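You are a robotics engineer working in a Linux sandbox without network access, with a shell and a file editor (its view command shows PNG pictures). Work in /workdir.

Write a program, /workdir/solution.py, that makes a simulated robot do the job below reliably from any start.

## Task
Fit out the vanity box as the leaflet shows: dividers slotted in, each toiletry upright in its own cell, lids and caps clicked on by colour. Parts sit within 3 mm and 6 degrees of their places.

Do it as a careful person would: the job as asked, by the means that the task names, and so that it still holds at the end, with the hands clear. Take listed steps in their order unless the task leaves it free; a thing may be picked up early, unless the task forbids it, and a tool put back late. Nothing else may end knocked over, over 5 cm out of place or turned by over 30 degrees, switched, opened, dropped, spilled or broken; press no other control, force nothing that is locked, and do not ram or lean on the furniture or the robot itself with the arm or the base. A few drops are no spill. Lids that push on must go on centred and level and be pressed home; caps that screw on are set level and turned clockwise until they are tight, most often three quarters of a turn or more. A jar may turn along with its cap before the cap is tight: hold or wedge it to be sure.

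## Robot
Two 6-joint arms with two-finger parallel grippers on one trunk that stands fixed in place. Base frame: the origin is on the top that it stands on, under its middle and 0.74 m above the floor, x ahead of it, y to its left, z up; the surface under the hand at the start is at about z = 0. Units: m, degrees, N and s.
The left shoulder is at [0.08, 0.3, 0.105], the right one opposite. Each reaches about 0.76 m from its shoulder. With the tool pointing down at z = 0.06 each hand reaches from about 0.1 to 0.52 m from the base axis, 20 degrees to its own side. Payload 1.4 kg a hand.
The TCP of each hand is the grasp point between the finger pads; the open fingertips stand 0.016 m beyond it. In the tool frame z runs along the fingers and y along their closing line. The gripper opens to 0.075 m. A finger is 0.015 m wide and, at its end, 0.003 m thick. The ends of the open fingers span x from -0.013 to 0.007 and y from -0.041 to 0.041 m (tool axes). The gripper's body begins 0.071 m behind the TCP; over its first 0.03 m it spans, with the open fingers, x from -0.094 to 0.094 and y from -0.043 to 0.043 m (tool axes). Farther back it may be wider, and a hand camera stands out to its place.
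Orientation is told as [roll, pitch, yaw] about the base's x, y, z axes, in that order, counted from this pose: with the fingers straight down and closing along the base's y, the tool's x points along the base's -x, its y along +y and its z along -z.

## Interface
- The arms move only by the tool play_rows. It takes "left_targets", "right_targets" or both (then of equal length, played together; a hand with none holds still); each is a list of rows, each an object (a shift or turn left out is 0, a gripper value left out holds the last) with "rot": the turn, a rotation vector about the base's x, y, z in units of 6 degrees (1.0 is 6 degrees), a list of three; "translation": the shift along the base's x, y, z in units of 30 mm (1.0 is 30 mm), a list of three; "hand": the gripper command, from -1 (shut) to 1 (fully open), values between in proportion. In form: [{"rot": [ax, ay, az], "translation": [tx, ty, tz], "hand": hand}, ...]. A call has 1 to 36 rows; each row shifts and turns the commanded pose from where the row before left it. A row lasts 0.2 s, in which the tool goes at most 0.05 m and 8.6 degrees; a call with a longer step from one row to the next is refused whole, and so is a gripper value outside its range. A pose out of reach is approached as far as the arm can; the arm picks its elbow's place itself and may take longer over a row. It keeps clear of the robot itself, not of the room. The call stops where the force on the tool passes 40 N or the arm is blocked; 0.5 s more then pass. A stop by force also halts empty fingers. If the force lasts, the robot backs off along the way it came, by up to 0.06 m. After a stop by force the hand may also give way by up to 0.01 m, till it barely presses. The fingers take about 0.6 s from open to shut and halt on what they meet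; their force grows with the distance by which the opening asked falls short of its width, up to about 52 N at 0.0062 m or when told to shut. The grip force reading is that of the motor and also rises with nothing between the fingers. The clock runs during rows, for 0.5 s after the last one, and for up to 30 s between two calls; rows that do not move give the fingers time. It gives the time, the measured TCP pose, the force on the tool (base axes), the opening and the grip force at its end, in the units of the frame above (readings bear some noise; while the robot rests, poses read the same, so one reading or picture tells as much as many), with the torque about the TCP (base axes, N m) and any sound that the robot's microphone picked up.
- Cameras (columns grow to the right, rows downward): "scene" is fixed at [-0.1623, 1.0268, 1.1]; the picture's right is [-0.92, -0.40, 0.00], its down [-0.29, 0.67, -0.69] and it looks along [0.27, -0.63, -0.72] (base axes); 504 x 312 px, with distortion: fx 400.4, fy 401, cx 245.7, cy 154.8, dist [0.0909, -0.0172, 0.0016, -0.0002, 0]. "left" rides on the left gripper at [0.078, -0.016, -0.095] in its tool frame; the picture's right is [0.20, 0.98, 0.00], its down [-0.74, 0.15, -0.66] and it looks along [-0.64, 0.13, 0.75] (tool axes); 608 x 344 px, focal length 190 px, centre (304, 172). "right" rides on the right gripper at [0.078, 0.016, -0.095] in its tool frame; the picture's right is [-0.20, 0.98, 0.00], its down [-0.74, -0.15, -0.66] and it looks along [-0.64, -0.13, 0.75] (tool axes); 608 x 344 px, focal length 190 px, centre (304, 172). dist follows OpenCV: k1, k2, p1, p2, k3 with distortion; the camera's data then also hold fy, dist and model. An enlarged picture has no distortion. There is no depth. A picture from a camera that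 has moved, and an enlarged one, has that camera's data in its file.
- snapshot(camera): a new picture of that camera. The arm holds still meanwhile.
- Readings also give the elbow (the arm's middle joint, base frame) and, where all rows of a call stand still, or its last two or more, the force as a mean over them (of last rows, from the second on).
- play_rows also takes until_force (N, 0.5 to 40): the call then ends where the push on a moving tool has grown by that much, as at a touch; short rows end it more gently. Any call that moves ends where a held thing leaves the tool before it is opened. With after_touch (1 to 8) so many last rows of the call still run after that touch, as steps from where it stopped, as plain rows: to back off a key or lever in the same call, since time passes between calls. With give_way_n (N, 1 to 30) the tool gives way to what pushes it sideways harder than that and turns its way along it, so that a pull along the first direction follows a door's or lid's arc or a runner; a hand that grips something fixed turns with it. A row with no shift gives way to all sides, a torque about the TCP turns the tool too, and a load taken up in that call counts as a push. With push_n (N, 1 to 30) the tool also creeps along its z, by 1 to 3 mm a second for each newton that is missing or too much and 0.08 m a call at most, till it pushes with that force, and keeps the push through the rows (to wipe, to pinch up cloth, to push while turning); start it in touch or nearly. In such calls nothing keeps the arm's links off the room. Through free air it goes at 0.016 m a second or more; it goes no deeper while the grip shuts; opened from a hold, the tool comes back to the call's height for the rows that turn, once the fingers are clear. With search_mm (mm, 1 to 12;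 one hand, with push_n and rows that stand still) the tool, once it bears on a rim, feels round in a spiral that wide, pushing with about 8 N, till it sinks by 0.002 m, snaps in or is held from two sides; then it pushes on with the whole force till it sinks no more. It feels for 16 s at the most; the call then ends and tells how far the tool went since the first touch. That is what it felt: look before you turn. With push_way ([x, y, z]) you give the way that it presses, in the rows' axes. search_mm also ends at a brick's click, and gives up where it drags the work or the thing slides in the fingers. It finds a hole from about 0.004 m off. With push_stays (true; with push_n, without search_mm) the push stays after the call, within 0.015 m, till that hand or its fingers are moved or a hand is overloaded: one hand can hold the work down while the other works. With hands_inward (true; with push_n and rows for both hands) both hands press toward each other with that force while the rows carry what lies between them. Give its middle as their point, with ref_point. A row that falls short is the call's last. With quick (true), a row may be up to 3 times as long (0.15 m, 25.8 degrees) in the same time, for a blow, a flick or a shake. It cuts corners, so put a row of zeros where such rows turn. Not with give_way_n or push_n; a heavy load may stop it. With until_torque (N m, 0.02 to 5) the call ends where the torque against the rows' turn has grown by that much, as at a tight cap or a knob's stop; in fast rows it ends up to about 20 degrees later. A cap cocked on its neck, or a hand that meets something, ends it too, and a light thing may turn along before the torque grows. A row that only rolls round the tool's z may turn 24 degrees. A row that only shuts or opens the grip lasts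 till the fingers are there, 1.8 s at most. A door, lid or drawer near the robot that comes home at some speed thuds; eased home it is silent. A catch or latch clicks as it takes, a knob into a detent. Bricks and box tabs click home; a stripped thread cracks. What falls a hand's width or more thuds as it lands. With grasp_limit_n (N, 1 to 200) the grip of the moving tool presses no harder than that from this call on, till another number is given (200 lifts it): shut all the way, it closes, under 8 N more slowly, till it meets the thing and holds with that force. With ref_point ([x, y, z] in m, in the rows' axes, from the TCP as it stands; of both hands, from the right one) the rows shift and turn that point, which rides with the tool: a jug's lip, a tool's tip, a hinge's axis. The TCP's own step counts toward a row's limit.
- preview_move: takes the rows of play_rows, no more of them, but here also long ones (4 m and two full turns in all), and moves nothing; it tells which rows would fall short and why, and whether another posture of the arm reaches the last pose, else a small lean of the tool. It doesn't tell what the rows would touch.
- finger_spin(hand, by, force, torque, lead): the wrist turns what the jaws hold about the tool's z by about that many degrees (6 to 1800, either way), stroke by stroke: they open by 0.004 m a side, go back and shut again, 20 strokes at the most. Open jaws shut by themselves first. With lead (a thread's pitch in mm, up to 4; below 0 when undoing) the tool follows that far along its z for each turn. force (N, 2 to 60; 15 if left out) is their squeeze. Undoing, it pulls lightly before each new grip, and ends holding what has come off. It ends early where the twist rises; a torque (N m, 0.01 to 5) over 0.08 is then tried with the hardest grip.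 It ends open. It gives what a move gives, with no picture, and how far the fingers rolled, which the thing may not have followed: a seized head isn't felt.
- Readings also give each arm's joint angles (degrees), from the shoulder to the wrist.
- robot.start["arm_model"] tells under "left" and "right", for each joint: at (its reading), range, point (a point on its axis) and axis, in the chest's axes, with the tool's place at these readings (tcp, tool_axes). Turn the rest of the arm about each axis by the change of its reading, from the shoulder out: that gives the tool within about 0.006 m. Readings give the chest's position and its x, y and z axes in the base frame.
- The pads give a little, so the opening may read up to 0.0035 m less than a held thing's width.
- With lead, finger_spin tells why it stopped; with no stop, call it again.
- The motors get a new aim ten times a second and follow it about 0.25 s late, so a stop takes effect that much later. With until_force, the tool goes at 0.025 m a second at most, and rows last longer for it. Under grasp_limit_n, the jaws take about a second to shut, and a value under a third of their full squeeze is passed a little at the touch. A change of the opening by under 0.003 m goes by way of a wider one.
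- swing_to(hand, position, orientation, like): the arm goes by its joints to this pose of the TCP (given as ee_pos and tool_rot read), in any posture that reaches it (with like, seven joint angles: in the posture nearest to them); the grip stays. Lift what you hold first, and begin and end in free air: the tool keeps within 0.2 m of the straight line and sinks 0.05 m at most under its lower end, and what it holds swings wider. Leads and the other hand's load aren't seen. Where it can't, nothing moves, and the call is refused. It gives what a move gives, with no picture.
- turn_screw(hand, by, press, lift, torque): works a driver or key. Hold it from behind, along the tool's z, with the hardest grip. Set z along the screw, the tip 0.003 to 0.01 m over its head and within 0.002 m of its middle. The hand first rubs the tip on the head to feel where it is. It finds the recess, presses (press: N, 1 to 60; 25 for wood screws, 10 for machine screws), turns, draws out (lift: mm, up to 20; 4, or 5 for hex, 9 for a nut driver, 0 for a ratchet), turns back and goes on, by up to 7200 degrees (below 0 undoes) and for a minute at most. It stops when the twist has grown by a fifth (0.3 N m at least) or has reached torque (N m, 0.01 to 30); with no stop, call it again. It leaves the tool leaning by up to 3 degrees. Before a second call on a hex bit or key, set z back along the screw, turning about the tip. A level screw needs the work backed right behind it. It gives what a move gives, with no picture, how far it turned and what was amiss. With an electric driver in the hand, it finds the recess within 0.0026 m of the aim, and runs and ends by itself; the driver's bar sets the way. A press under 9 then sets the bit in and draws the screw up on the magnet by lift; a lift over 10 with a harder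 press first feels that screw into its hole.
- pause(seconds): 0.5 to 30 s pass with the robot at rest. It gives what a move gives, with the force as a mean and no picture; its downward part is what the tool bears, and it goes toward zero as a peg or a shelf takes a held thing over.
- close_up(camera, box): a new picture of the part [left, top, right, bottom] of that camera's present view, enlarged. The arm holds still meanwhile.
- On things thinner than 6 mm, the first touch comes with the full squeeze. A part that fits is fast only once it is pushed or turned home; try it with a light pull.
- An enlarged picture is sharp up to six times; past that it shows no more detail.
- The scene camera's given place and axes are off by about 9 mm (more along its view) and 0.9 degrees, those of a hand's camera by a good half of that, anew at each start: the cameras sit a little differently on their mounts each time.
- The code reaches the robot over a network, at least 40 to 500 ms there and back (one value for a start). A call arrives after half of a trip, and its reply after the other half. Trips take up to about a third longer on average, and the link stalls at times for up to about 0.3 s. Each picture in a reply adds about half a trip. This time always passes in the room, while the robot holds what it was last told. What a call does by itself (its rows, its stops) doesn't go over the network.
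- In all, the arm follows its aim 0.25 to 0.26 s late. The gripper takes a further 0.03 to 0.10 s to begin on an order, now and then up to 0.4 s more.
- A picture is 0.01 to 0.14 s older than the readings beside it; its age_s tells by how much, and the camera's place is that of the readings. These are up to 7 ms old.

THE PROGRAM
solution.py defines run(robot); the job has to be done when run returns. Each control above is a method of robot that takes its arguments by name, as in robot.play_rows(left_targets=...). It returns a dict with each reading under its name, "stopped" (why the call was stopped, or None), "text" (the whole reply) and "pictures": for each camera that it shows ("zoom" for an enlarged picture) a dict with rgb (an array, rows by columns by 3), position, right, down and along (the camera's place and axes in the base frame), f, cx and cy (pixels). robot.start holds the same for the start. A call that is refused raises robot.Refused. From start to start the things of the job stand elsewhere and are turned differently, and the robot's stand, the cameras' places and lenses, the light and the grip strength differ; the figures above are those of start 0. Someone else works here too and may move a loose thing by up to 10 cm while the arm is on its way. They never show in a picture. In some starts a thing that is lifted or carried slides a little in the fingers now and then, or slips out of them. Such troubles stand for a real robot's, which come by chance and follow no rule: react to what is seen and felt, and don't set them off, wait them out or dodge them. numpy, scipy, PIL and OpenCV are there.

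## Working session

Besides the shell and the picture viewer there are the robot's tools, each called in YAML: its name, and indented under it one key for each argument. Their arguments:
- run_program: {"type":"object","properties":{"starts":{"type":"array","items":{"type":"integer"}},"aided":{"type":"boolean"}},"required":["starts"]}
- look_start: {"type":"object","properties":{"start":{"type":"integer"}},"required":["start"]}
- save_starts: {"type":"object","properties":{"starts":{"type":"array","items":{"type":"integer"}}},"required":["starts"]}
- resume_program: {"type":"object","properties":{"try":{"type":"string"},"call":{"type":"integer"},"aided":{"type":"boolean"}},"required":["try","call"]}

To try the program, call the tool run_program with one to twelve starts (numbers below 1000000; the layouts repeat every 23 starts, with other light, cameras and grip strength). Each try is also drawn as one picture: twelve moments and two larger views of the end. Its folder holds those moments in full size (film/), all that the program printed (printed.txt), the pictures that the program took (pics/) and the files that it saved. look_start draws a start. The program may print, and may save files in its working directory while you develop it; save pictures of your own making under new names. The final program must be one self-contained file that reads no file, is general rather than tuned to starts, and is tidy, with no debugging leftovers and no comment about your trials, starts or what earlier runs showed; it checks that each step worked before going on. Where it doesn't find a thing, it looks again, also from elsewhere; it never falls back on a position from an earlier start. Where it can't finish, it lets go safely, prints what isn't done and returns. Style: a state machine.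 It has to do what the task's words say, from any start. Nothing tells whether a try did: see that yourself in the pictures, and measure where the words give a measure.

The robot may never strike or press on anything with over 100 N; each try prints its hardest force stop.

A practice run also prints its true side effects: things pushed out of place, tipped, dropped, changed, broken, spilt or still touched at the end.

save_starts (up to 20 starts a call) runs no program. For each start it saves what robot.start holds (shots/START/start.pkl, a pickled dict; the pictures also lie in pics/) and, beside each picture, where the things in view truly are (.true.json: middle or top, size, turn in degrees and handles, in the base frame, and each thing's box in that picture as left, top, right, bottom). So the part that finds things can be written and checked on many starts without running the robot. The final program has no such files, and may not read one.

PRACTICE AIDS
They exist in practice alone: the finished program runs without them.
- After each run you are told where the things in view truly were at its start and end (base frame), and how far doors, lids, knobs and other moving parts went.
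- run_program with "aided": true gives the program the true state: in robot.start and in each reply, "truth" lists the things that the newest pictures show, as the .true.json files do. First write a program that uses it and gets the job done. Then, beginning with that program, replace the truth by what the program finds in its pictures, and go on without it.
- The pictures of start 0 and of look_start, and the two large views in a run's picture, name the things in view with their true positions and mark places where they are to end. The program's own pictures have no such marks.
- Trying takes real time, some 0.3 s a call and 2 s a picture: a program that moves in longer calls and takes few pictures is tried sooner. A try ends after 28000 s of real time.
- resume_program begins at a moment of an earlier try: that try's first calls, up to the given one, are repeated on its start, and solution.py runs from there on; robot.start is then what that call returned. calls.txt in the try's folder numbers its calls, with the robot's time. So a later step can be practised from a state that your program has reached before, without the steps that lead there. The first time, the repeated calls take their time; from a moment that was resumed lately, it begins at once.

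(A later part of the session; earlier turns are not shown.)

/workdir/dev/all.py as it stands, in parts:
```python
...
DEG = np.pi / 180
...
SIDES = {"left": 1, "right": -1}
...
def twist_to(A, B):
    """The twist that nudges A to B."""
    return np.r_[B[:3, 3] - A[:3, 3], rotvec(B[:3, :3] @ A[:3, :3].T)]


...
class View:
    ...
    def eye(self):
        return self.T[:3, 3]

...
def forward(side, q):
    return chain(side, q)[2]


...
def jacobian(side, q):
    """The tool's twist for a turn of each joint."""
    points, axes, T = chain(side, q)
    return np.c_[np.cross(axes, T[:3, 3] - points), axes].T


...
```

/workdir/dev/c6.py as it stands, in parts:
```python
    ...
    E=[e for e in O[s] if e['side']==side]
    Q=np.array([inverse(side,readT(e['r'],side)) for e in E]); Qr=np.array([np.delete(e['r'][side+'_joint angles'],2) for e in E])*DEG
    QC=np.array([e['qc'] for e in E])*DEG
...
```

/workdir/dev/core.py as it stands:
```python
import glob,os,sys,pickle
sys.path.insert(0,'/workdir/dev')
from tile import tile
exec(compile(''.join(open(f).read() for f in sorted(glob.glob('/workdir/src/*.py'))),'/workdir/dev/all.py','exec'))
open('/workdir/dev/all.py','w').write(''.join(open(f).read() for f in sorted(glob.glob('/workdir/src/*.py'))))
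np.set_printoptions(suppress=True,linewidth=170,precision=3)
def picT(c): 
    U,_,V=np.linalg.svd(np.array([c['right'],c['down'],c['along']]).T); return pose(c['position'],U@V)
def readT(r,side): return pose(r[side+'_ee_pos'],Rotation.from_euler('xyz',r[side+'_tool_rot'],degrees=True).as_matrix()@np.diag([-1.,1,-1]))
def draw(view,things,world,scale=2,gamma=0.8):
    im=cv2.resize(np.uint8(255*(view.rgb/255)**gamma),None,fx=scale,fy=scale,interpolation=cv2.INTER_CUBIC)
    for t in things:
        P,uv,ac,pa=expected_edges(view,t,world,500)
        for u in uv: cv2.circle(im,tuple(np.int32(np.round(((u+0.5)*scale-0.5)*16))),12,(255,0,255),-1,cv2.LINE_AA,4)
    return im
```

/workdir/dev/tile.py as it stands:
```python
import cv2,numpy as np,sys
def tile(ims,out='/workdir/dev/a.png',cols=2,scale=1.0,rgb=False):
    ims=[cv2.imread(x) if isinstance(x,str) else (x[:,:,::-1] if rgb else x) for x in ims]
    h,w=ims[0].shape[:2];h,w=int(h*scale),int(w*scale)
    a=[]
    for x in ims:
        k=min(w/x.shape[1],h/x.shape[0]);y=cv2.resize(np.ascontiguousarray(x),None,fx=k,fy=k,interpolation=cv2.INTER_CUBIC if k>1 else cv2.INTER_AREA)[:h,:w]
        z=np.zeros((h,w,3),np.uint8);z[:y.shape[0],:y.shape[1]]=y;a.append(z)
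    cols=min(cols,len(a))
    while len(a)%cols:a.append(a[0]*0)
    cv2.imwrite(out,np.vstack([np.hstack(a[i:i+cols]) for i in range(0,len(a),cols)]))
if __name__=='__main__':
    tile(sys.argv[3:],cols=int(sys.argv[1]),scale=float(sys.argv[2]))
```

run_program:
  starts: [3,9]

```text
start 3: the program ran to its end; ended at 128 s after 103 calls; force stops 0; side effects: none; picture: runs/010_start3/film.png
truly, at the start (base frame, m): vanity box middle [0.317, 0.007, 0.023], turned 96.0 degrees; long divider middle [0.163, 0.285, 0.025], turned -90.0 degrees; short divider middle [0.263, 0.285, 0.025], turned -90.0 degrees; long divider middle [0.213, 0.285, 0.025], turned -90.0 degrees; short divider middle [0.313, 0.285, 0.025], turned -90.0 degrees; rose water bottle middle [0.434, 0.505, 0.042], turned -82.0 degrees; hair oil bottle middle [0.415, 0.169, 0.055], turned -44.0 degrees; talc tin middle [0.508, 0.411, 0.051], turned 159.0 degrees; cotton bud tub middle [0.392, -0.396, 0.048], turned -164.0 degrees; sandal soap carton middle [0.247, -0.16, 0.038], turned 171.0 degrees; henna carton middle [0.254, -0.35, 0.046], turned 128.0 degrees; cold cream pot middle [0.141, -0.007, 0.028], turned 69.0 degrees; balm pot middle [0.045, -0.45, 0.028], turned 104.0 degrees; face clay pot middle [0.47, -0.322, 0.032], turned 84.0 degrees; rose water cap middle [0.278, -0.46, 0.014], turned -143.0 degrees; hair oil cap middle [0.25, -0.264, 0.018], turned -109.0 degrees
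truly, at the end (base frame, m): vanity box middle [0.317, 0.007, 0.023], turned 96.0 degrees; long divider middle [0.163, 0.285, 0.025], turned -90.0 degrees; short divider middle [0.263, 0.285, 0.025], turned -90.0 degrees; long divider middle [0.213, 0.285, 0.025], turned -90.0 degrees; short divider middle [0.313, 0.285, 0.025], turned -90.0 degrees; rose water bottle middle [0.434, 0.505, 0.042], turned -82.0 degrees; hair oil bottle middle [0.415, 0.169, 0.055], turned -44.0 degrees; talc tin middle [0.508, 0.411, 0.051], turned 159.0 degrees; cotton bud tub middle [0.392, -0.396, 0.048], turned -164.0 degrees; sandal soap carton middle [0.247, -0.16, 0.038], turned 171.0 degrees; henna carton middle [0.254, -0.35, 0.046], turned 128.0 degrees; cold cream pot middle [0.141, -0.007, 0.028], turned 69.0 degrees; balm pot middle [0.045, -0.45, 0.028], turned 104.0 degrees; face clay pot middle [0.47, -0.322, 0.032], turned 84.0 degrees; rose water cap middle [0.278, -0.46, 0.014], turned -143.0 degrees; hair oil cap middle [0.25, -0.264, 0.018], turned -109.0 degrees
STOP stopped in row 7 (right hand): the arm was blocked (forearm on something outside); the commanded pose is now the measured one []

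start 9: the program ran to its end; ended at 152 s after 103 calls; force stops 1, the hardest at 40 N; side effects: none; picture: runs/010_start9/film.png
truly, at the start (base frame, m): vanity box middle [0.287, 0.043, 0.023], turned -92.0 degrees; long divider middle [0.187, 0.346, 0.025], turned -97.0 degrees; short divider middle [0.286, 0.334, 0.025], turned -97.0 degrees; long divider middle [0.237, 0.34, 0.025], turned -97.0 degrees; short divider middle [0.336, 0.329, 0.025], turned -97.0 degrees; rose water bottle middle [0.501, 0.516, 0.021], turned 170.0 degrees; hair oil bottle middle [0.377, 0.334, 0.055], turned 173.0 degrees; talc tin middle [0.373, 0.215, 0.059], turned 120.0 degrees; cotton bud tub middle [0.459, 0.084, 0.04], turned 88.0 degrees; sandal soap carton middle [0.418, -0.143, 0.041], turned -165.0 degrees; henna carton middle [0.577, -0.289, 0.022], turned -94.0 degrees; cold cream pot middle [0.452, -0.354, 0.036], turned -14.0 degrees; balm pot middle [0.482, -0.429, 0.028], turned -75.0 degrees; face clay pot middle [0.33, -0.432, 0.028], turned -40.0 degrees; rose water cap middle [0.289, -0.336, 0.018], turned -166.0 degrees; cold cream lid middle [0.249, -0.192, 0.015], turned -31.0 degrees
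truly, at the end (base frame, m): vanity box middle [0.287, 0.043, 0.023], turned -92.0 degrees; long divider middle [0.187, 0.346, 0.025], turned -97.0 degrees; short divider middle [0.286, 0.334, 0.025], turned -97.0 degrees; long divider middle [0.237, 0.34, 0.025], turned -97.0 degrees; short divider middle [0.336, 0.329, 0.025], turned -97.0 degrees; rose water bottle middle [0.501, 0.516, 0.021], turned 170.0 degrees; hair oil bottle middle [0.377, 0.334, 0.055], turned 173.0 degrees; talc tin middle [0.373, 0.215, 0.059], turned 120.0 degrees; cotton bud tub middle [0.459, 0.084, 0.04], turned 88.0 degrees; sandal soap carton middle [0.418, -0.143, 0.041], turned -165.0 degrees; henna carton middle [0.577, -0.289, 0.022], turned -94.0 degrees; cold cream pot middle [0.452, -0.354, 0.036], turned -14.0 degrees; balm pot middle [0.482, -0.429, 0.028], turned -75.0 degrees; face clay pot middle [0.33, -0.432, 0.028], turned -40.0 degrees; hair oil cap middle [0.298, -0.265, 0.018], turned -90.0 degrees; cold cream lid middle [0.249, -0.192, 0.015], turned -31.0 degrees
STOP stopped in row 6 (right hand): the force on the tool passed its limit at 40 N (the readings are from after the stop); the commanded pose is now the measured one []
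```

```bash
cd /workdir/dev; cat > c8.py <<'E'
from core import *
def qread(r,side):
    q=np.delete(r[side+'_joint angles'],2)*DEG;T=readT(r,side);J=jacobian(side,q);w=np.r_[[1/0.06e-3]*3,[1/(0.04*DEG)]*3]
    A=np.vstack([J*w[:,None],np.eye(6)/(0.035*DEG)]);return q+np.linalg.lstsq(A,np.r_[w*twist_to(forward(side,q),T),np.zeros(6)],rcond=None)[0]
import matplotlib;matplotlib.use('agg');import matplotlib.pyplot as plt
fig,ax=plt.subplots(4,6,figsize=(18,10));k=0
for s in (3,9):
    L=pickle.load(open(f'../runs/010_start{s}/log.pkl','rb'))
    for side in SIDES:
        Q=np.array([qread(r,side) for _,_,r in L])/DEG;C=np.array([c[side][-1] for _,c,_ in L]);tag=np.array([t for t,_,_ in L]);post=np.cumsum(tag=='init')
        for n in('d1','d2','d3'): print(s,side,n,(Q-C)[tag==n].mean(0).round(2),(Q-C)[tag==n].std(0).round(2))
        st=np.flatnonzero(tag=='step')
        for j in range(6):
            ax[k,j].scatter((C[st]-Q[st-1])[:,j],(Q[st]-Q[st-1])[:,j],c=post[st],s=8,cmap='brg');ax[k,j].grid();ax[k,j].set_xlim(-2.5,2.5);ax[k,j].set_ylim(-1.5,1.5)
        k+=1
plt.tight_layout();plt.savefig('a.png',dpi=85)
E
python3 c8.py
```

```text
Traceback (most recent call last):
  File "/workdir/dev/c8.py", line 5, in <module>
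    import matplotlib;matplotlib.use('agg');import matplotlib.pyplot as plt
    ^^^^^^^^^^^^^^^^^
ModuleNotFoundError: No module named 'matplotlib'
```

```bash
cd /workdir; ls src dev runs; wc -l src/*; cat src/a_geometry.py src/b_paints.py
```

```text
dev:
a.png
all.py
b.png
boxfits.pkl
c1.py
c2.py
c3.py
c4.py
c5.py
c6.py
c7.py
c8.py
core.py
itemfits.pkl
kin.py
mv.py
sc0.png
sc1.png
sc2.png
sc3.png
sc4.png
tab.py
tile.py
x1.py
x2.py
x3.py
x4.py
x5.py

runs:
002_start1
004_start4
005_start9
006_start1
006_start3
006_start32
006_start9
007_start5
008_start12
008_start9
009_start12
009_start9
010_start3
010_start9

src:
a_geometry.py
b_paints.py
c_solids.py
d_shapes.py
e_view.py
f_kinematics.py
  100 src/a_geometry.py
   52 src/b_paints.py
  137 src/c_solids.py
   65 src/d_shapes.py
  189 src/e_view.py
   92 src/f_kinematics.py
  635 total
"""Fits out the vanity box: dividers, toiletries, caps and lids, in the leaflet's order.

Known shapes are fitted to the edges in the hand cameras' pictures, grasps and paths are planned
against those shapes, and a state machine (at the end of the file) takes each part to its place
and checks it there.
"""
import itertools

import cv2
import numpy as np
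from scipy.optimize import least_squares
from scipy.spatial import ConvexHull
from scipy.spatial.transform import Rotation

MM = 0.001
DEG = np.pi / 180
EX, EY, EZ = np.eye(3)
SIDES = {"left": 1, "right": -1}


# ---------------------------------------------------------------- poses (4 x 4 matrices)

def unit(v):
    v = np.asarray(v, float)
    return v / np.maximum(np.linalg.norm(v, axis=-1, keepdims=True), 1e-12)


def norm(v):
    return np.linalg.norm(v, axis=-1)


def rot(w):
    """The rotation matrix of a rotation vector."""
    return cv2.Rodrigues(np.asarray(w, float).reshape(3))[0]


def rotvec(R):
    return Rotation.from_matrix(R[..., :3, :3]).as_rotvec()


def pose(p=(0, 0, 0), R=None):
    T = np.eye(4)
    T[:3, 3] = p
    if R is not None:
        T[:3, :3] = R
    return T


def inv(T):
    return pose(-T[:3, :3].T @ T[:3, 3], T[:3, :3].T)


def apply(T, points):
    return np.asarray(points) @ T[:3, :3].T + T[:3, 3]


def shifted(T, shift):
    return pose(T[:3, 3] + shift, T[:3, :3])


def turned(T, w, about):
    """T turned by the rotation vector w about a point."""
    R = rot(w)
    return pose(about + R @ (T[:3, 3] - about), R @ T[:3, :3])


def nudged(T, twist):
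    """T shifted by twist[:3] and turned about its own origin by twist[3:]."""
    return pose(T[:3, 3] + twist[:3], rot(twist[3:]) @ T[:3, :3])


def twist_to(A, B):
    """The twist that nudges A to B."""
    return np.r_[B[:3, 3] - A[:3, 3], rotvec(B[:3, :3] @ A[:3, :3].T)]


def turn_between(a, b):
    """The shortest rotation vector from direction a to direction b."""
    axis = np.cross(a, b)
    if norm(axis) < 1e-9:
        axis = np.cross(a, [0.3, 0.8, 0.5])
    return unit(axis) * angle_between(a, b)


def angle_between(a, b):
    return np.arccos(np.clip(np.sum(unit(a) * unit(b), axis=-1), -1, 1))


def heading(v):
    return np.arctan2(v[1], v[0])


def flat_pose(x, y, yaw=0.0, z=0.0):
    return pose((x, y, z), rot(yaw * EZ))


def wrap(angle, period=2 * np.pi):
    return (angle + period / 2) % period - period / 2


# ---------------------------------------------------------------- colours

# Against the table's grey: hue (degrees), its spread, range of saturation, range of brightness.
PAINTS = {
    "any": None,
    "table": (0, 180, (0.0, 0.04), (0.45, 1.5)),
    "board": (25, 8, (0.3, 0.6), (0.4, 1.4)),
    "wood": (10, 15, (0.15, 0.7), (0.1, 1.0)),
    "felt": (150, 20, (0.15, 0.7), (0.12, 0.9)),
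    "brass": (45, 10, (0.35, 0.9), (0.3, 1.2)),
    "ply": (40, 15, (0.1, 0.3), (0.45, 1.8)),
    "white": (0, 180, (0.0, 0.08), (0.7, 2.0)),
    "steel": (0, 180, (0.0, 0.08), (0.3, 2.0)),
    "black": (0, 180, (0.0, 0.1), (0.1, 0.55)),
    "pink": (-20, 10, (0.25, 0.6), (0.5, 1.6)),
    "green": (130, 12, (0.45, 1.0), (0.2, 1.0)),
    "yellow": (50, 6, (0.6, 1.0), (0.45, 1.5)),
    "orange": (22, 6, (0.65, 1.1), (0.4, 1.4)),
    "purple": (-90, 15, (0.3, 0.7), (0.25, 1.0)),
    "blue": (-148, 10, (0.45, 1.0), (0.3, 1.1)),
    "red": (0, 8, (0.7, 1.4), (0.25, 1.0)),
    "balm": (40, 10, (0.3, 0.6), (0.8, 1.8)),
    "clay": (48, 12, (0.12, 0.35), (0.8, 1.8)),
    "label": None,
}
PAINT = {name: i for i, name in enumerate(PAINTS)}
PAINT_NAMES = list(PAINTS)


def tones(rgb, white):
    """Two chroma coordinates and the logarithm of brightness, against the table's colour."""
    c = rgb / white
    level = c.mean(-1) + 0.02
    return np.stack([(2 * c[..., 0] - c[..., 1] - c[..., 2]) / (3 * level),
                     (c[..., 1] - c[..., 2]) / (np.sqrt(3) * level), np.log(level)], -1)


def likeness(tone, paint):
    """How well tones suit a paint, from 0 to 1."""
    if PAINTS[paint] is None:
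        return np.ones(tone.shape[:-1], np.float32)
    hue, spread, (pale, deep), (dark, bright) = PAINTS[paint]
    x, y, level = tone[..., 0], tone[..., 1], tone[..., 2]
    saturation = np.hypot(x, y)
    off_hue = np.maximum(np.abs(wrap(np.arctan2(y, x) - hue * DEG)) - spread * DEG, 0) * saturation
    off_saturation = saturation - np.clip(saturation, pale, deep)
    off_level = level - np.clip(level, np.log(dark), np.log(bright))
    noise = 0.03 + 0.012 * np.exp(-level) + 0.04 * saturation
    miss = (off_hue ** 2 + off_saturation ** 2) / noise ** 2 + (off_level / 0.2) ** 2
    return (1 / (1 + miss * miss)).astype(np.float32)
```

```bash
cd /workdir; cat src/c_solids.py src/d_shapes.py
```

```text
# ---------------------------------------------------------------- solids

class Blocks:
    """Convex solids, each given by its corners and its paint."""

    def __init__(self, solids):
        planes, edges = [], []
        for corners, _ in solids:
            hull = ConvexHull(corners)
            planes.append(np.unique(hull.equations.round(7), axis=0))
            for i, face in enumerate(hull.simplices):
                for k, j in enumerate(hull.neighbors[i]):
                    if j > i and hull.equations[i, :3] @ hull.equations[j, :3] < 0.98:
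                        edges.append(hull.points[np.delete(face, k)])
        most = max(map(len, planes))
        self.planes = np.array([np.resize(p, (most, 4)) for p in planes])
        self.paints = np.array([PAINT[paint] for _, paint in solids])
        self.edges = np.array(edges)
        self.corners = np.vstack([corners for corners, _ in solids])

    def cast(self, eye, rays):
        """Depth, normal and paint where each ray first meets a solid."""
        count, most, _ = self.planes.shape
        normals = self.planes[..., :3]
        height = normals @ eye + self.planes[..., 3]
        slope = (rays @ normals.reshape(-1, 3).T).reshape(-1, count, most)
        t = -height / np.where(np.abs(slope) < 1e-12, 1e-12, slope)
        inward = np.where(slope <= -1e-12, t, -np.inf)
        enter, leave = inward.max(2), np.where(slope > -1e-12, t, np.inf).min(2)
        enter = np.where((enter < leave) & (enter > 0), enter, np.inf)
        each, first = np.arange(len(rays)), enter.argmin(1)
        return enter[each, first], normals[first, inward[each, first].argmax(1)], self.paints[first]

    def lines(self, eye):
        return self.edges

    def distance(self, points):
        """How far the points lie outside, at least; below zero inside."""
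        count, most, _ = self.planes.shape
        flat = self.planes.reshape(-1, 4)
        return (points @ flat[:, :3].T + flat[:, 3]).reshape(-1, count, most).max(2).min(1)


class Lathe:
    """A solid of revolution about z: a profile of (radius, height in mm, paint of the band from there on)."""

    def __init__(self, profile):
        self.nodes = np.array([node[:2] for node in profile], float) * MM
        self.paints = np.array([PAINT[node[2]] for node in profile[:-1]])
        (self.r0, self.z0), (self.dr, self.dz) = self.nodes[:-1].T, np.diff(self.nodes, axis=0).T
        a = np.linspace(0, 2 * np.pi, 49)
        rings = np.array([np.c_[r * np.cos(a), r * np.sin(a), z + 0 * a] for r, z in self.nodes if r > 0])
        self.rings = np.stack([rings[:, :-1], rings[:, 1:]], 2).reshape(-1, 2, 3)
        self.corners = rings[:, :-1:3].reshape(-1, 3)
        self.outline = np.unique(ConvexHull(np.vstack([self.nodes, self.nodes * [-1, 1]])).equations, axis=0)

    def cast(self, eye, rays):
        flat = np.abs(self.dz) < 1e-9
        k = self.dr / np.where(flat, 1, self.dz)
        radius = self.r0 + k * (eye[2] - self.z0)
        dz = np.where(np.abs(rays[:, 2:]) < 1e-9, 1e-9, rays[:, 2:])
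        a = (rays[:, :2] ** 2).sum(1, keepdims=True) - (k * dz) ** 2
        a = np.where(np.abs(a) < 1e-12, 1e-12, a)
        b = rays[:, :2] @ eye[:2, None] - radius * k * dz
        root = b * b - a * (eye[:2] @ eye[:2] - radius ** 2)
        wide = np.sqrt(np.maximum(root, 0))
        t = np.where(flat, (self.z0 - eye[2]) / dz, (-b - np.sign(self.dz) * wide) / a)
        x, y = eye[0] + t * rays[:, :1], eye[1] + t * rays[:, 1:2]
        along = np.where(flat, (np.hypot(x, y) - self.r0) / np.where(flat, self.dr, 1),
                         (eye[2] + t * dz - self.z0) / np.where(flat, 1, self.dz))
        t = np.where((flat | (root > 0)) & (along >= 0) & (along <= 1) & (t > 0), t, np.inf)
        each, first = np.arange(len(rays)), t.argmin(1)
        out = unit(np.c_[x[each, first], y[each, first]])
        return t[each, first], unit(np.c_[out * self.dz[first, None], -self.dr[first]]), self.paints[first]

    def lines(self, eye):
        """The rings, and the lines along which the sight from the eye grazes the bands."""
        band = self.dz > 0.4 * MM
        r0, z0, dr, dz = self.r0[band], self.z0[band], self.dr[band], self.dz[band]
        cos = (r0 + dr / dz * (eye[2] - z0)) / max(np.hypot(*eye[:2]), 1e-9)
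        lines = [self.rings]
        for sign in (-1, 1):
            a = heading(eye) + sign * np.arccos(np.clip(cos, -1, 1))
            ends = [np.c_[r * np.cos(a), r * np.sin(a), z] for r, z in ((r0, z0), (r0 + dr, z0 + dz))]
            lines.append(np.stack(ends, 1)[np.abs(cos) < 1])
        return np.vstack(lines)

    def distance(self, points):
        flat = np.c_[np.hypot(points[:, 0], points[:, 1]), points[:, 2]]
        return (flat @ self.outline[:, :2].T + self.outline[:, 2]).max(1)


def cuboid(x, y, z, paint):
    """A solid for Blocks from its ranges in mm."""
    return np.array(list(itertools.product(x, y, z)), float) * MM, paint


class Thing:
    """A shape at a pose."""

    def __init__(self, name, shape, T=None):
        self.name, self.shape, self.T = name, shape, T
        low, high = shape.corners.min(0), shape.corners.max(0)
        self.middle, self.size = (low + high) / 2, high - low
        self.reach = norm(shape.corners - self.middle).max()

    def at(self, T):
        return Thing(self.name, self.shape, T)

    @property
    def centre(self):
        return apply(self.T, self.middle)

    @property
    def corners(self):
        return apply(self.T, self.shape.corners)

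    def distance(self, points):
        return self.shape.distance((points - self.T[:3, 3]) @ self.T[:3, :3])


def cast(things, eye, rays):
    """For unit rays: the index of the thing first met (-1 for none), the depth, the normal and the paint."""
    which, depth = np.full(len(rays), -1), np.full(len(rays), np.inf)
    normal, paint = np.zeros((len(rays), 3)), np.full(len(rays), PAINT["any"])
    for i, thing in enumerate(things):
        to = thing.centre - eye
        near = np.flatnonzero(to @ to - np.maximum(rays @ to, 0) ** 2 < thing.reach ** 2)
        if len(near):
            R = thing.T[:3, :3]
            t, n, p = thing.shape.cast((eye - thing.T[:3, 3]) @ R, rays[near] @ R)
            won = t < depth[near]
            near = near[won]
            which[near], depth[near], normal[near], paint[near] = i, t[won], n[won] @ R.T, p[won]
    return which, depth, normal, paint


# ---------------------------------------------------------------- the parts (mm; origin in the middle of the foot)

def box_shape(floor=9.0, inner=(92.0, 83.0), slot=7.7, depth=4.0, pitch=(63.0, 57.0)):
    wall = (inner[0] + depth, inner[1] + depth)
    solids = [cuboid((-wall[0], wall[0]), (-wall[1], wall[1]), (0, floor), "wood"),
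              cuboid((-inner[0], inner[0]), (-inner[1], inner[1]), (1, floor + 0.1), "felt")]
    for s in (-1, 1):
        solids.append(cuboid((s * wall[0], s * 104), (-95, 95), (0, 46), "wood"))
        solids.append(cuboid((-wall[0], wall[0]), (s * wall[1], s * 95), (0, 46), "wood"))
        for axis in (0, 1):
            end, a, b = wall[1 - axis], (pitch[1 - axis] - slot) / 2, (pitch[1 - axis] + slot) / 2
            for span in ((-end, -b), (-a, a), (b, end)):
                ranges = [(s * inner[axis], s * wall[axis]), span]
                solids.append(cuboid(ranges[axis], ranges[1 - axis], (floor, 46), "wood"))
    return Blocks(solids)


def bottle_shape(paint, radius, height, shoulder, neck_foot, collar, neck, edge=1.2, foot=1.5):
    return Lathe([(0, 0, paint), (radius - foot, 0, paint), (radius, foot, paint), (radius, 0.38 * shoulder, "label"),
                  (radius, 0.94 * shoulder, paint), (radius, shoulder, paint), (collar, neck_foot, paint),
                  (neck, neck_foot, "white"), (neck, height - edge, "white"), (neck - edge, height, "white"),
                  (0, height, None)])


def tin_shape(radius, height, shoulder, neck_foot, collar, neck, edge=1.5, foot=1.5):
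    return Lathe([(0, 0, "yellow"), (radius - foot, 0, "yellow"), (radius, foot, "yellow"), (radius, shoulder, "yellow"),
                  (collar, neck_foot, "yellow"), (neck, neck_foot, "steel"), (neck, height - edge, "steel"),
                  (neck - edge, height, "steel"), (0, height, None)])


def tub_shape(radius, height, body, shoulder, edge=2.0, foot=1.5):
    return Lathe([(0, 0, "white"), (body - foot, 0, "white"), (body, foot, "white"), (body, shoulder, "white"),
                  (radius, shoulder, "white"), (radius, height - edge, "white"), (radius - edge, height, "white"),
                  (0, height, None)])


def pot_shape(paint, filling, radius, height, shoulder, neck, mouth, edge=1.5, foot=1.5):
    return Lathe([(0, 0, paint), (radius - foot, 0, paint), (radius, foot, paint), (radius, 12, "label"),
                  (radius, shoulder - 3, paint), (radius, shoulder, paint), (neck, shoulder, paint),
                  (neck, height - edge, paint), (neck - edge, height, paint), (mouth, height, filling),
                  (0, height, None)])


def cover_shape(paint, radius, height, bore, depth, edge=1.2):
    return Lathe([(0, depth, paint), (bore, depth, paint), (bore, 0, paint), (radius, 0, paint),
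                  (radius, height - edge, paint), (radius - edge, height, paint), (0, height, None)])


def finger_shape(s):
    """One finger with its slide, in the tool frame, its pad at y = 0."""
    rows = [(16, -7, 0, 2), (-12, -29, 1, 6.5), (-35, -48, 2, 16), (-50, -72, 3, 22), (-61, -94, 3, 24)]
    solids = [(np.array([(x, s * y, z) for z, far, *ys in pair for x in (far, 7) for y in ys]) * MM, "black")
              for pair in zip(rows, rows[1:])]
    span = (-44, 7) if s > 0 else (-94, -44)
    return Blocks(solids + [cuboid(span, (s * 24, -s * 40), (-68, -59), "black")])


FINGERS = {s: finger_shape(s) for s in (-1, 1)}
PALM = Blocks([cuboid((-85, 7), (-40, 40), (-83, -66), "black"), cuboid((-72, -16), (-28, 28), (-190, -83), "black")])


def gripper_things(T, width):
    return [Thing("finger", FINGERS[s], T @ pose(s * width / 2 * EY)) for s in (-1, 1)] + [Thing("palm", PALM, T)]
```

```bash
cd /workdir; cat src/e_view.py src/f_kinematics.py dev/core.py
```

```text
# ---------------------------------------------------------------- pictures and the fitting of shapes to them

class View:
    """A picture with its camera's pose T (x right, y down, z along the sight)."""

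    def __init__(self, rgb, f, centre, T, white):
        self.rgb, self.f, self.centre, self.T = np.asarray(rgb, np.float32), f, np.asarray(centre, float), T
        self.white = np.asarray(white, np.float32)
        self.size = np.array(self.rgb.shape[1::-1])
        self.soft = cv2.GaussianBlur(self.rgb, (0, 0), 0.7)
        self.tone = tones(self.soft, self.white)
        self.maps, self.half = {}, None

    @property
    def eye(self):
        return self.T[:3, 3]

    def local(self, points):
        return (points - self.eye) @ self.T[:3, :3]

    def project(self, points):
        X = self.local(points)
        return np.where(X[..., 2:] > 5 * MM, self.f * X[..., :2] / np.maximum(X[..., 2:], MM) + self.centre, -1e4)

    def inside(self, uv, border=0):
        return ((uv >= border) & (uv <= self.size - 1 - border)).all(-1)

    def rays(self, uv):
        xy = (np.asarray(uv, float) - self.centre) / self.f
        return unit(np.concatenate([xy, np.ones_like(xy[..., :1])], -1)) @ self.T[:3, :3].T

    def on_level(self, uv, z):
        """Where the sight through pixels meets the height z."""
        rays = self.rays(uv)
        return self.eye + rays * (z - self.eye[2]) / np.minimum(rays[..., 2:], -0.02)

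    def map(self, paint):
        if paint not in self.maps:
            self.maps[paint] = likeness(self.tone, paint)
        return self.maps[paint]

    def coarser(self, halvings):
        """The same view with fewer pixels."""
        if not halvings:
            return self
        if self.half is None:
            w, h = self.size // 2
            rgb = cv2.resize(self.rgb[:2 * h, :2 * w], (w, h), interpolation=cv2.INTER_AREA)
            self.half = View(rgb, self.f / 2, (self.centre - 0.5) / 2, self.T, self.white)
        self.half.T = self.T
        return self.half.coarser(halvings - 1)


def sample(image, uv):
    uv = np.asarray(uv, np.float32)
    grid = uv.reshape(len(uv), -1, 2)
    out = cv2.remap(image, grid, None, cv2.INTER_LINEAR, borderMode=cv2.BORDER_REPLICATE)
    return out.reshape(uv.shape[:-1] + image.shape[2:])


def expected_edges(view, thing, world, most=260):
    """Points on the thing's visible edges: place, pixel, direction across the edge, paints on either side."""
    lines = apply(thing.T, thing.shape.lines(apply(inv(thing.T), view.eye)))
    pieces = np.ceil(norm(lines[:, 1] - lines[:, 0]) / (8 * MM) + 1e-9).astype(int)
    line = np.repeat(np.arange(len(lines)), pieces)
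    step = ((lines[:, 1] - lines[:, 0]) / pieces[:, None])[line]
    starts = lines[line, 0] + step * (np.arange(len(line)) - np.repeat(np.cumsum(pieces) - pieces, pieces))[:, None]
    a, b = view.project(starts), view.project(starts + step)
    lengths = np.where(view.inside(a, -20) & view.inside(b, -20), norm(b - a), 0)
    ends = np.cumsum(lengths)
    gap = max(2.5, ends[-1] / (4 * most))
    marks = np.arange(gap / 2, ends[-1], gap)
    k = np.searchsorted(ends, marks)
    points = starts[k] + step[k] * (1 - (ends[k] - marks) / lengths[k])[:, None]
    uv, across = view.project(points), unit(b - a)[k, ::-1] * [1, -1]
    keep = view.inside(uv, 3)
    if keep.any():
        keep[keep] = cast(world, view.eye, view.rays(uv[keep]))[1] > norm(points[keep] - view.eye) - 1.5 * MM
    points, uv, across = points[keep], uv[keep], across[keep]
    if not len(points):
        return points, uv, across, np.zeros((0, 2), int)
    beside = uv[:, None] + across[:, None] * np.array([-2.2, -0.6, 0.6, 2.2])[:, None]
    which, depth, normal, paint = (x.reshape((len(uv), 4) + x.shape[1:])
                                   for x in cast(world, view.eye, view.rays(beside.reshape(-1, 2))))
    depth = np.minimum(depth, 9)
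    own = (which[:, 1:3] == world.index(thing)).any(1)
    edge = ((paint[:, 1] != paint[:, 2]) | (np.sum(normal[:, 1] * normal[:, 2], 1) < 0.8)
            | (np.abs(depth[:, 1] - depth[:, 2]) > 0.08 * depth[:, 1]))
    clean = (paint[:, 0] == paint[:, 1]) & (paint[:, 2] == paint[:, 3])
    labels = (paint[:, 1:3] == PAINT["label"]).any(1) & (which[:, 1] == which[:, 2])
    keep = np.flatnonzero(own & edge & clean & ~labels)
    keep = keep[np.linspace(0, len(keep) - 1, min(most, len(keep))).astype(int)]
    return points[keep], uv[keep], across[keep], paint[keep][:, 1:3]


def seen_edges(view, uv, across, paints, reach):
    """Up to three edges in the picture across each expected one: their offsets in pixels and their merits."""
    t = np.arange(-reach - 3, reach + 3.1, 0.5)
    path = uv[:, None] + across[:, None] * t[:, None]
    along = (across[:, ::-1] * [1, -1])[:, None]
    colour = sum(sample(view.soft, path + k * along) for k in (-1.2, 0, 1.2)) / (3 * view.white)
    change = norm(colour[:, 2:] - colour[:, :-2])[:, 3:-3]
    level = colour.mean(2)[:, 4:-4]
    sides = np.ones((2, 2) + change.shape)
    tone = tones(colour, np.ones(3))
    for side in (0, 1):
        for paint in np.unique(paints[:, side]):
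            rows = paints[:, side] == paint
            like = likeness(tone[rows], PAINT_NAMES[paint])
            sides[side, 0, rows], sides[side, 1, rows] = like[:, :-8], like[:, 8:]
    suits = (0.06 + sides[0, 0]) * (0.06 + sides[1, 1])
    vague = np.array([PAINTS[name] is None for name in PAINT_NAMES])[paints]
    suits *= np.where(vague[:, 1:] & ~vague[:, :1], 1 - 0.75 * sides[0, 1], 1)
    suits *= np.where(vague[:, :1] & ~vague[:, 1:], 1 - 0.75 * sides[1, 0], 1)
    contrast = (change / (0.035 + 0.06 * level)) ** 2
    merit = (suits * contrast / (1 + contrast))[:, 1:-1]
    before, here, after = change[:, :-2], change[:, 1:-1], change[:, 2:]
    merit = np.where((here > before) & (here >= after) & view.inside(path[:, 5:-5], 1), merit, 0)
    offset = t[5:-5] + 0.25 * np.clip((before - after) / np.minimum(before - 2 * here + after, -1e-9), -1, 1)
    best = np.argsort(-merit, 1)[:, :3]
    return np.take_along_axis(offset, best, 1), np.take_along_axis(merit, best, 1)


def firmness(shift, turn):
    """The information matrix of a pose known to so many mm and degrees (one number, or one for each axis)."""
    return np.diag(np.r_[np.ones(3) * shift * MM, np.ones(3) * turn * DEG] ** -2.0)


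class Fit:
    """Moves a view's camera and some things until the things' edges lie on those in the picture.

    free maps the view or a thing to the firmness of its present pose; marks are things that stay put.
    """

    def __init__(self, view, world, free, marks=(), stages=((1, 7), (0, 5), (0, 2.5))):
        self.view, self.world, self.movers = view, world, list(free)
        self.things = [m for m in self.movers if m is not view] + list(marks)
        self.guess = [m.T for m in self.movers]
        self.prior = np.zeros((6 * len(free),) * 2)
        for i, firm in enumerate(free.values()):
            self.prior[6 * i:6 * i + 6, 6 * i:6 * i + 6] = firm
        self.gained, self.share, self.count = 0 * self.prior, {}, {}
        for halvings, reach in stages:
            self.step(view.coarser(halvings), reach)

    def slopes(self, view, thing, points, across):
        """How the movers' twists shift the points across their edges, in pixels."""
        X = view.local(points)
        push = view.f / X[:, 2:] * np.c_[across, -np.sum(across * X[:, :2], 1) / X[:, 2]] @ view.T[:3, :3].T
        J = np.zeros((len(points), len(self.prior)))
        for i, mover in enumerate(self.movers):
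            sign = -1 if mover is self.view else int(mover is thing)
            J[:, 6 * i:6 * i + 6] = sign * np.c_[push, np.cross(points - mover.T[:3, 3], push)]
        return J

    def step(self, view, reach):
        found = []
        for i, thing in enumerate(self.things):
            points, uv, across, paints = expected_edges(view, thing, self.world)
            self.share[thing], self.count[thing] = 0.0, len(uv)
            if len(uv):
                found.append((self.slopes(view, thing, points, across), np.full(len(uv), i))
                             + seen_edges(view, uv, across, paints, reach))
        if not found:
            return
        J, owner, offset, merit = (np.concatenate(x) for x in zip(*found))
        strayed = np.concatenate([twist_to(guess, m.T) for guess, m in zip(self.guess, self.movers)])
        move = np.zeros(len(self.prior))
        for width in np.geomspace(reach * 0.7, max(0.6, reach / 6), 9):
            weight = merit * np.exp(-0.5 * ((offset - (J @ move)[:, None]) / width) ** 2)
            weight = weight / (weight.sum(1, keepdims=True) + 0.12)
            trust = 1 / max(1.0, width) ** 2
            self.gained = trust * J.T @ (J * weight.sum(1)[:, None])
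            move = np.linalg.solve(self.gained + self.prior,
                                   trust * J.T @ (weight * offset).sum(1) - self.prior @ strayed)
        for i, mover in enumerate(self.movers):
            mover.T = nudged(mover.T, move[6 * i:6 * i + 6])
        close = np.abs(offset - (J @ move)[:, None]) < 1.1
        matched = np.minimum((merit * close).max(1) / 0.3, 1)
        for i, thing in enumerate(self.things):
            if self.count[thing]:
                self.share[thing] = matched[owner == i].mean()

    def doubt(self, mover):
        """The covariance of a mover's twist."""
        i = 6 * self.movers.index(mover)
        return np.linalg.inv(self.gained + self.prior)[i:i + 6, i:i + 6]


# ---------------------------------------------------------------- the arms' kinematics (radians)

UPPER_ARM, FOREARM, ELBOW_KINK, WRIST_LINK = 0.264, 0.2522, 13.76 * DEG, 0.074
TCP_FROM_WRIST = np.array([0.044, 0.0, 0.1653])
JOINT_LOW = np.array([-148, -88, 2, -88, 2, -118]) * DEG
JOINT_HIGH = np.array([173, 118, 175, 88, 178, 118]) * DEG
DOWN = np.diag([-1.0, 1.0, -1.0])


def shoulder_axis(side):
    return np.array([0.06, 0.3 * SIDES[side], 0.105])


def spin(axis, angles):
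    """Rotation matrices about the x, y or z axis (0, 1, 2)."""
    i, j = (axis + 1) % 3, (axis + 2) % 3
    R = np.zeros(np.shape(angles) + (3, 3))
    R[..., axis, axis] = 1
    R[..., i, i] = R[..., j, j] = np.cos(angles)
    R[..., j, i] = np.sin(angles)
    R[..., i, j] = -R[..., j, i]
    return R


def chain(side, q):
    """For joint angles (..., 6): a point on each joint's axis, the axes, and the tool's pose."""
    s, q = SIDES[side], np.asarray(q, float)
    base = spin(2, -s * q[..., 0])
    upper, fore = base @ spin(1, q[..., 1]), base @ spin(1, q[..., 1] + q[..., 2] - ELBOW_KINK)
    link = base @ spin(1, q[..., 1:4].sum(-1))
    R = link @ spin(0, -s * (q[..., 4] - np.pi / 2)) @ spin(2, -s * q[..., 5])
    root = shoulder_axis(side) + 0 * base[..., 0]
    shoulder = root + 0.02 * base[..., 0]
    elbow = shoulder + UPPER_ARM * upper[..., 2]
    knuckle = elbow + FOREARM * fore[..., 2]
    wrist = knuckle + WRIST_LINK * link[..., 2]
    T = np.zeros(q.shape[:-1] + (4, 4))
    T[..., :3, :3], T[..., :3, 3], T[..., 3, 3] = R, wrist + R @ TCP_FROM_WRIST, 1
    axes = [-s * base[..., 2], base[..., 1], base[..., 1], base[..., 1], -s * link[..., 0], -s * R[..., 2]]
    return np.stack([root, shoulder, elbow, knuckle, wrist, wrist], -2), np.stack(axes, -2), T


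def forward(side, q):
    return chain(side, q)[2]


def inverse(side, T):
    """Joint angles for tool poses (..., 4, 4); NaN where the arm is too short."""
    s, R = SIDES[side], T[..., :3, :3]
    wrist = T[..., :3, 3] - R @ TCP_FROM_WRIST - shoulder_axis(side)
    bearing = np.arctan2(wrist[..., 1], wrist[..., 0])
    local = spin(2, -bearing) @ R
    pitch = np.arctan2(local[..., 0, 2], local[..., 2, 2]) % (2 * np.pi)
    roll = -np.arcsin(np.clip(local[..., 1, 2], -1, 1))
    rest = spin(0, -roll) @ spin(1, -pitch) @ local
    u = np.hypot(wrist[..., 0], wrist[..., 1]) - 0.02 - WRIST_LINK * np.sin(pitch)
    v = wrist[..., 2] - WRIST_LINK * np.cos(pitch)
    cos = (u * u + v * v - UPPER_ARM ** 2 - FOREARM ** 2) / (2 * UPPER_ARM * FOREARM)
    bend = np.arccos(np.where(np.abs(cos) <= 1, cos, np.nan))
    lift = np.arctan2(u, v) - np.arctan2(FOREARM * np.sin(bend), UPPER_ARM + FOREARM * np.cos(bend))
    return np.stack([-s * bearing, lift, bend + ELBOW_KINK, pitch - lift - bend - ELBOW_KINK,
                     np.pi / 2 - s * roll, -s * np.arctan2(rest[..., 1, 0], rest[..., 0, 0])], -1)


def joint_room(q):
    """How far the joints are from their ends; below zero where there is no such posture."""
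    return np.nan_to_num(np.minimum(q - JOINT_LOW, JOINT_HIGH - q).min(-1), nan=-1.0)


def jacobian(side, q):
    """The tool's twist for a turn of each joint."""
    points, axes, T = chain(side, q)
    return np.c_[np.cross(axes, T[:3, 3] - points), axes].T


def weight_torques(side, q):
    """Roughly what the arm's own weight asks of each joint, in N m."""
    points, axes, T = chain(side, q)
    masses = [(1, 1.5, (points[..., 1, :] + points[..., 2, :]) / 2), (2, 1.0, (points[..., 2, :] + points[..., 3, :]) / 2),
              (3, 0.8, points[..., 4, :]), (5, 0.75, T[..., :3, 3] + T[..., :3, :3] @ [-0.04, 0, -0.09])]
    torque = np.zeros(np.shape(q))
    for last, mass, at in masses:
        lever = np.cross(at[..., None, :] - points, -9.81 * mass * EZ)
        torque[..., :last + 1] += np.sum(lever * axes, -1)[..., :last + 1]
    return torque


def tool_pose(p, yaw, tilt=0.0, roll=0.0):
    """The tool pointing down, leant by tilt toward the heading yaw; its camera is on the side it leans away from."""
    return pose(p, rot(yaw * EZ) @ rot(-tilt * EY) @ rot(roll * EX) @ DOWN)


import glob,os,sys,pickle
sys.path.insert(0,'/workdir/dev')
from tile import tile
exec(compile(''.join(open(f).read() for f in sorted(glob.glob('/workdir/src/*.py'))),'/workdir/dev/all.py','exec'))
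open('/workdir/dev/all.py','w').write(''.join(open(f).read() for f in sorted(glob.glob('/workdir/src/*.py'))))
np.set_printoptions(suppress=True,linewidth=170,precision=3)
def picT(c): 
    U,_,V=np.linalg.svd(np.array([c['right'],c['down'],c['along']]).T); return pose(c['position'],U@V)
def readT(r,side): return pose(r[side+'_ee_pos'],Rotation.from_euler('xyz',r[side+'_tool_rot'],degrees=True).as_matrix()@np.diag([-1.,1,-1]))
def draw(view,things,world,scale=2,gamma=0.8):
    im=cv2.resize(np.uint8(255*(view.rgb/255)**gamma),None,fx=scale,fy=scale,interpolation=cv2.INTER_CUBIC)
    for t in things:
        P,uv,ac,pa=expected_edges(view,t,world,500)
        for u in uv: cv2.circle(im,tuple(np.int32(np.round(((u+0.5)*scale-0.5)*16))),12,(255,0,255),-1,cv2.LINE_AA,4)
    return im
```

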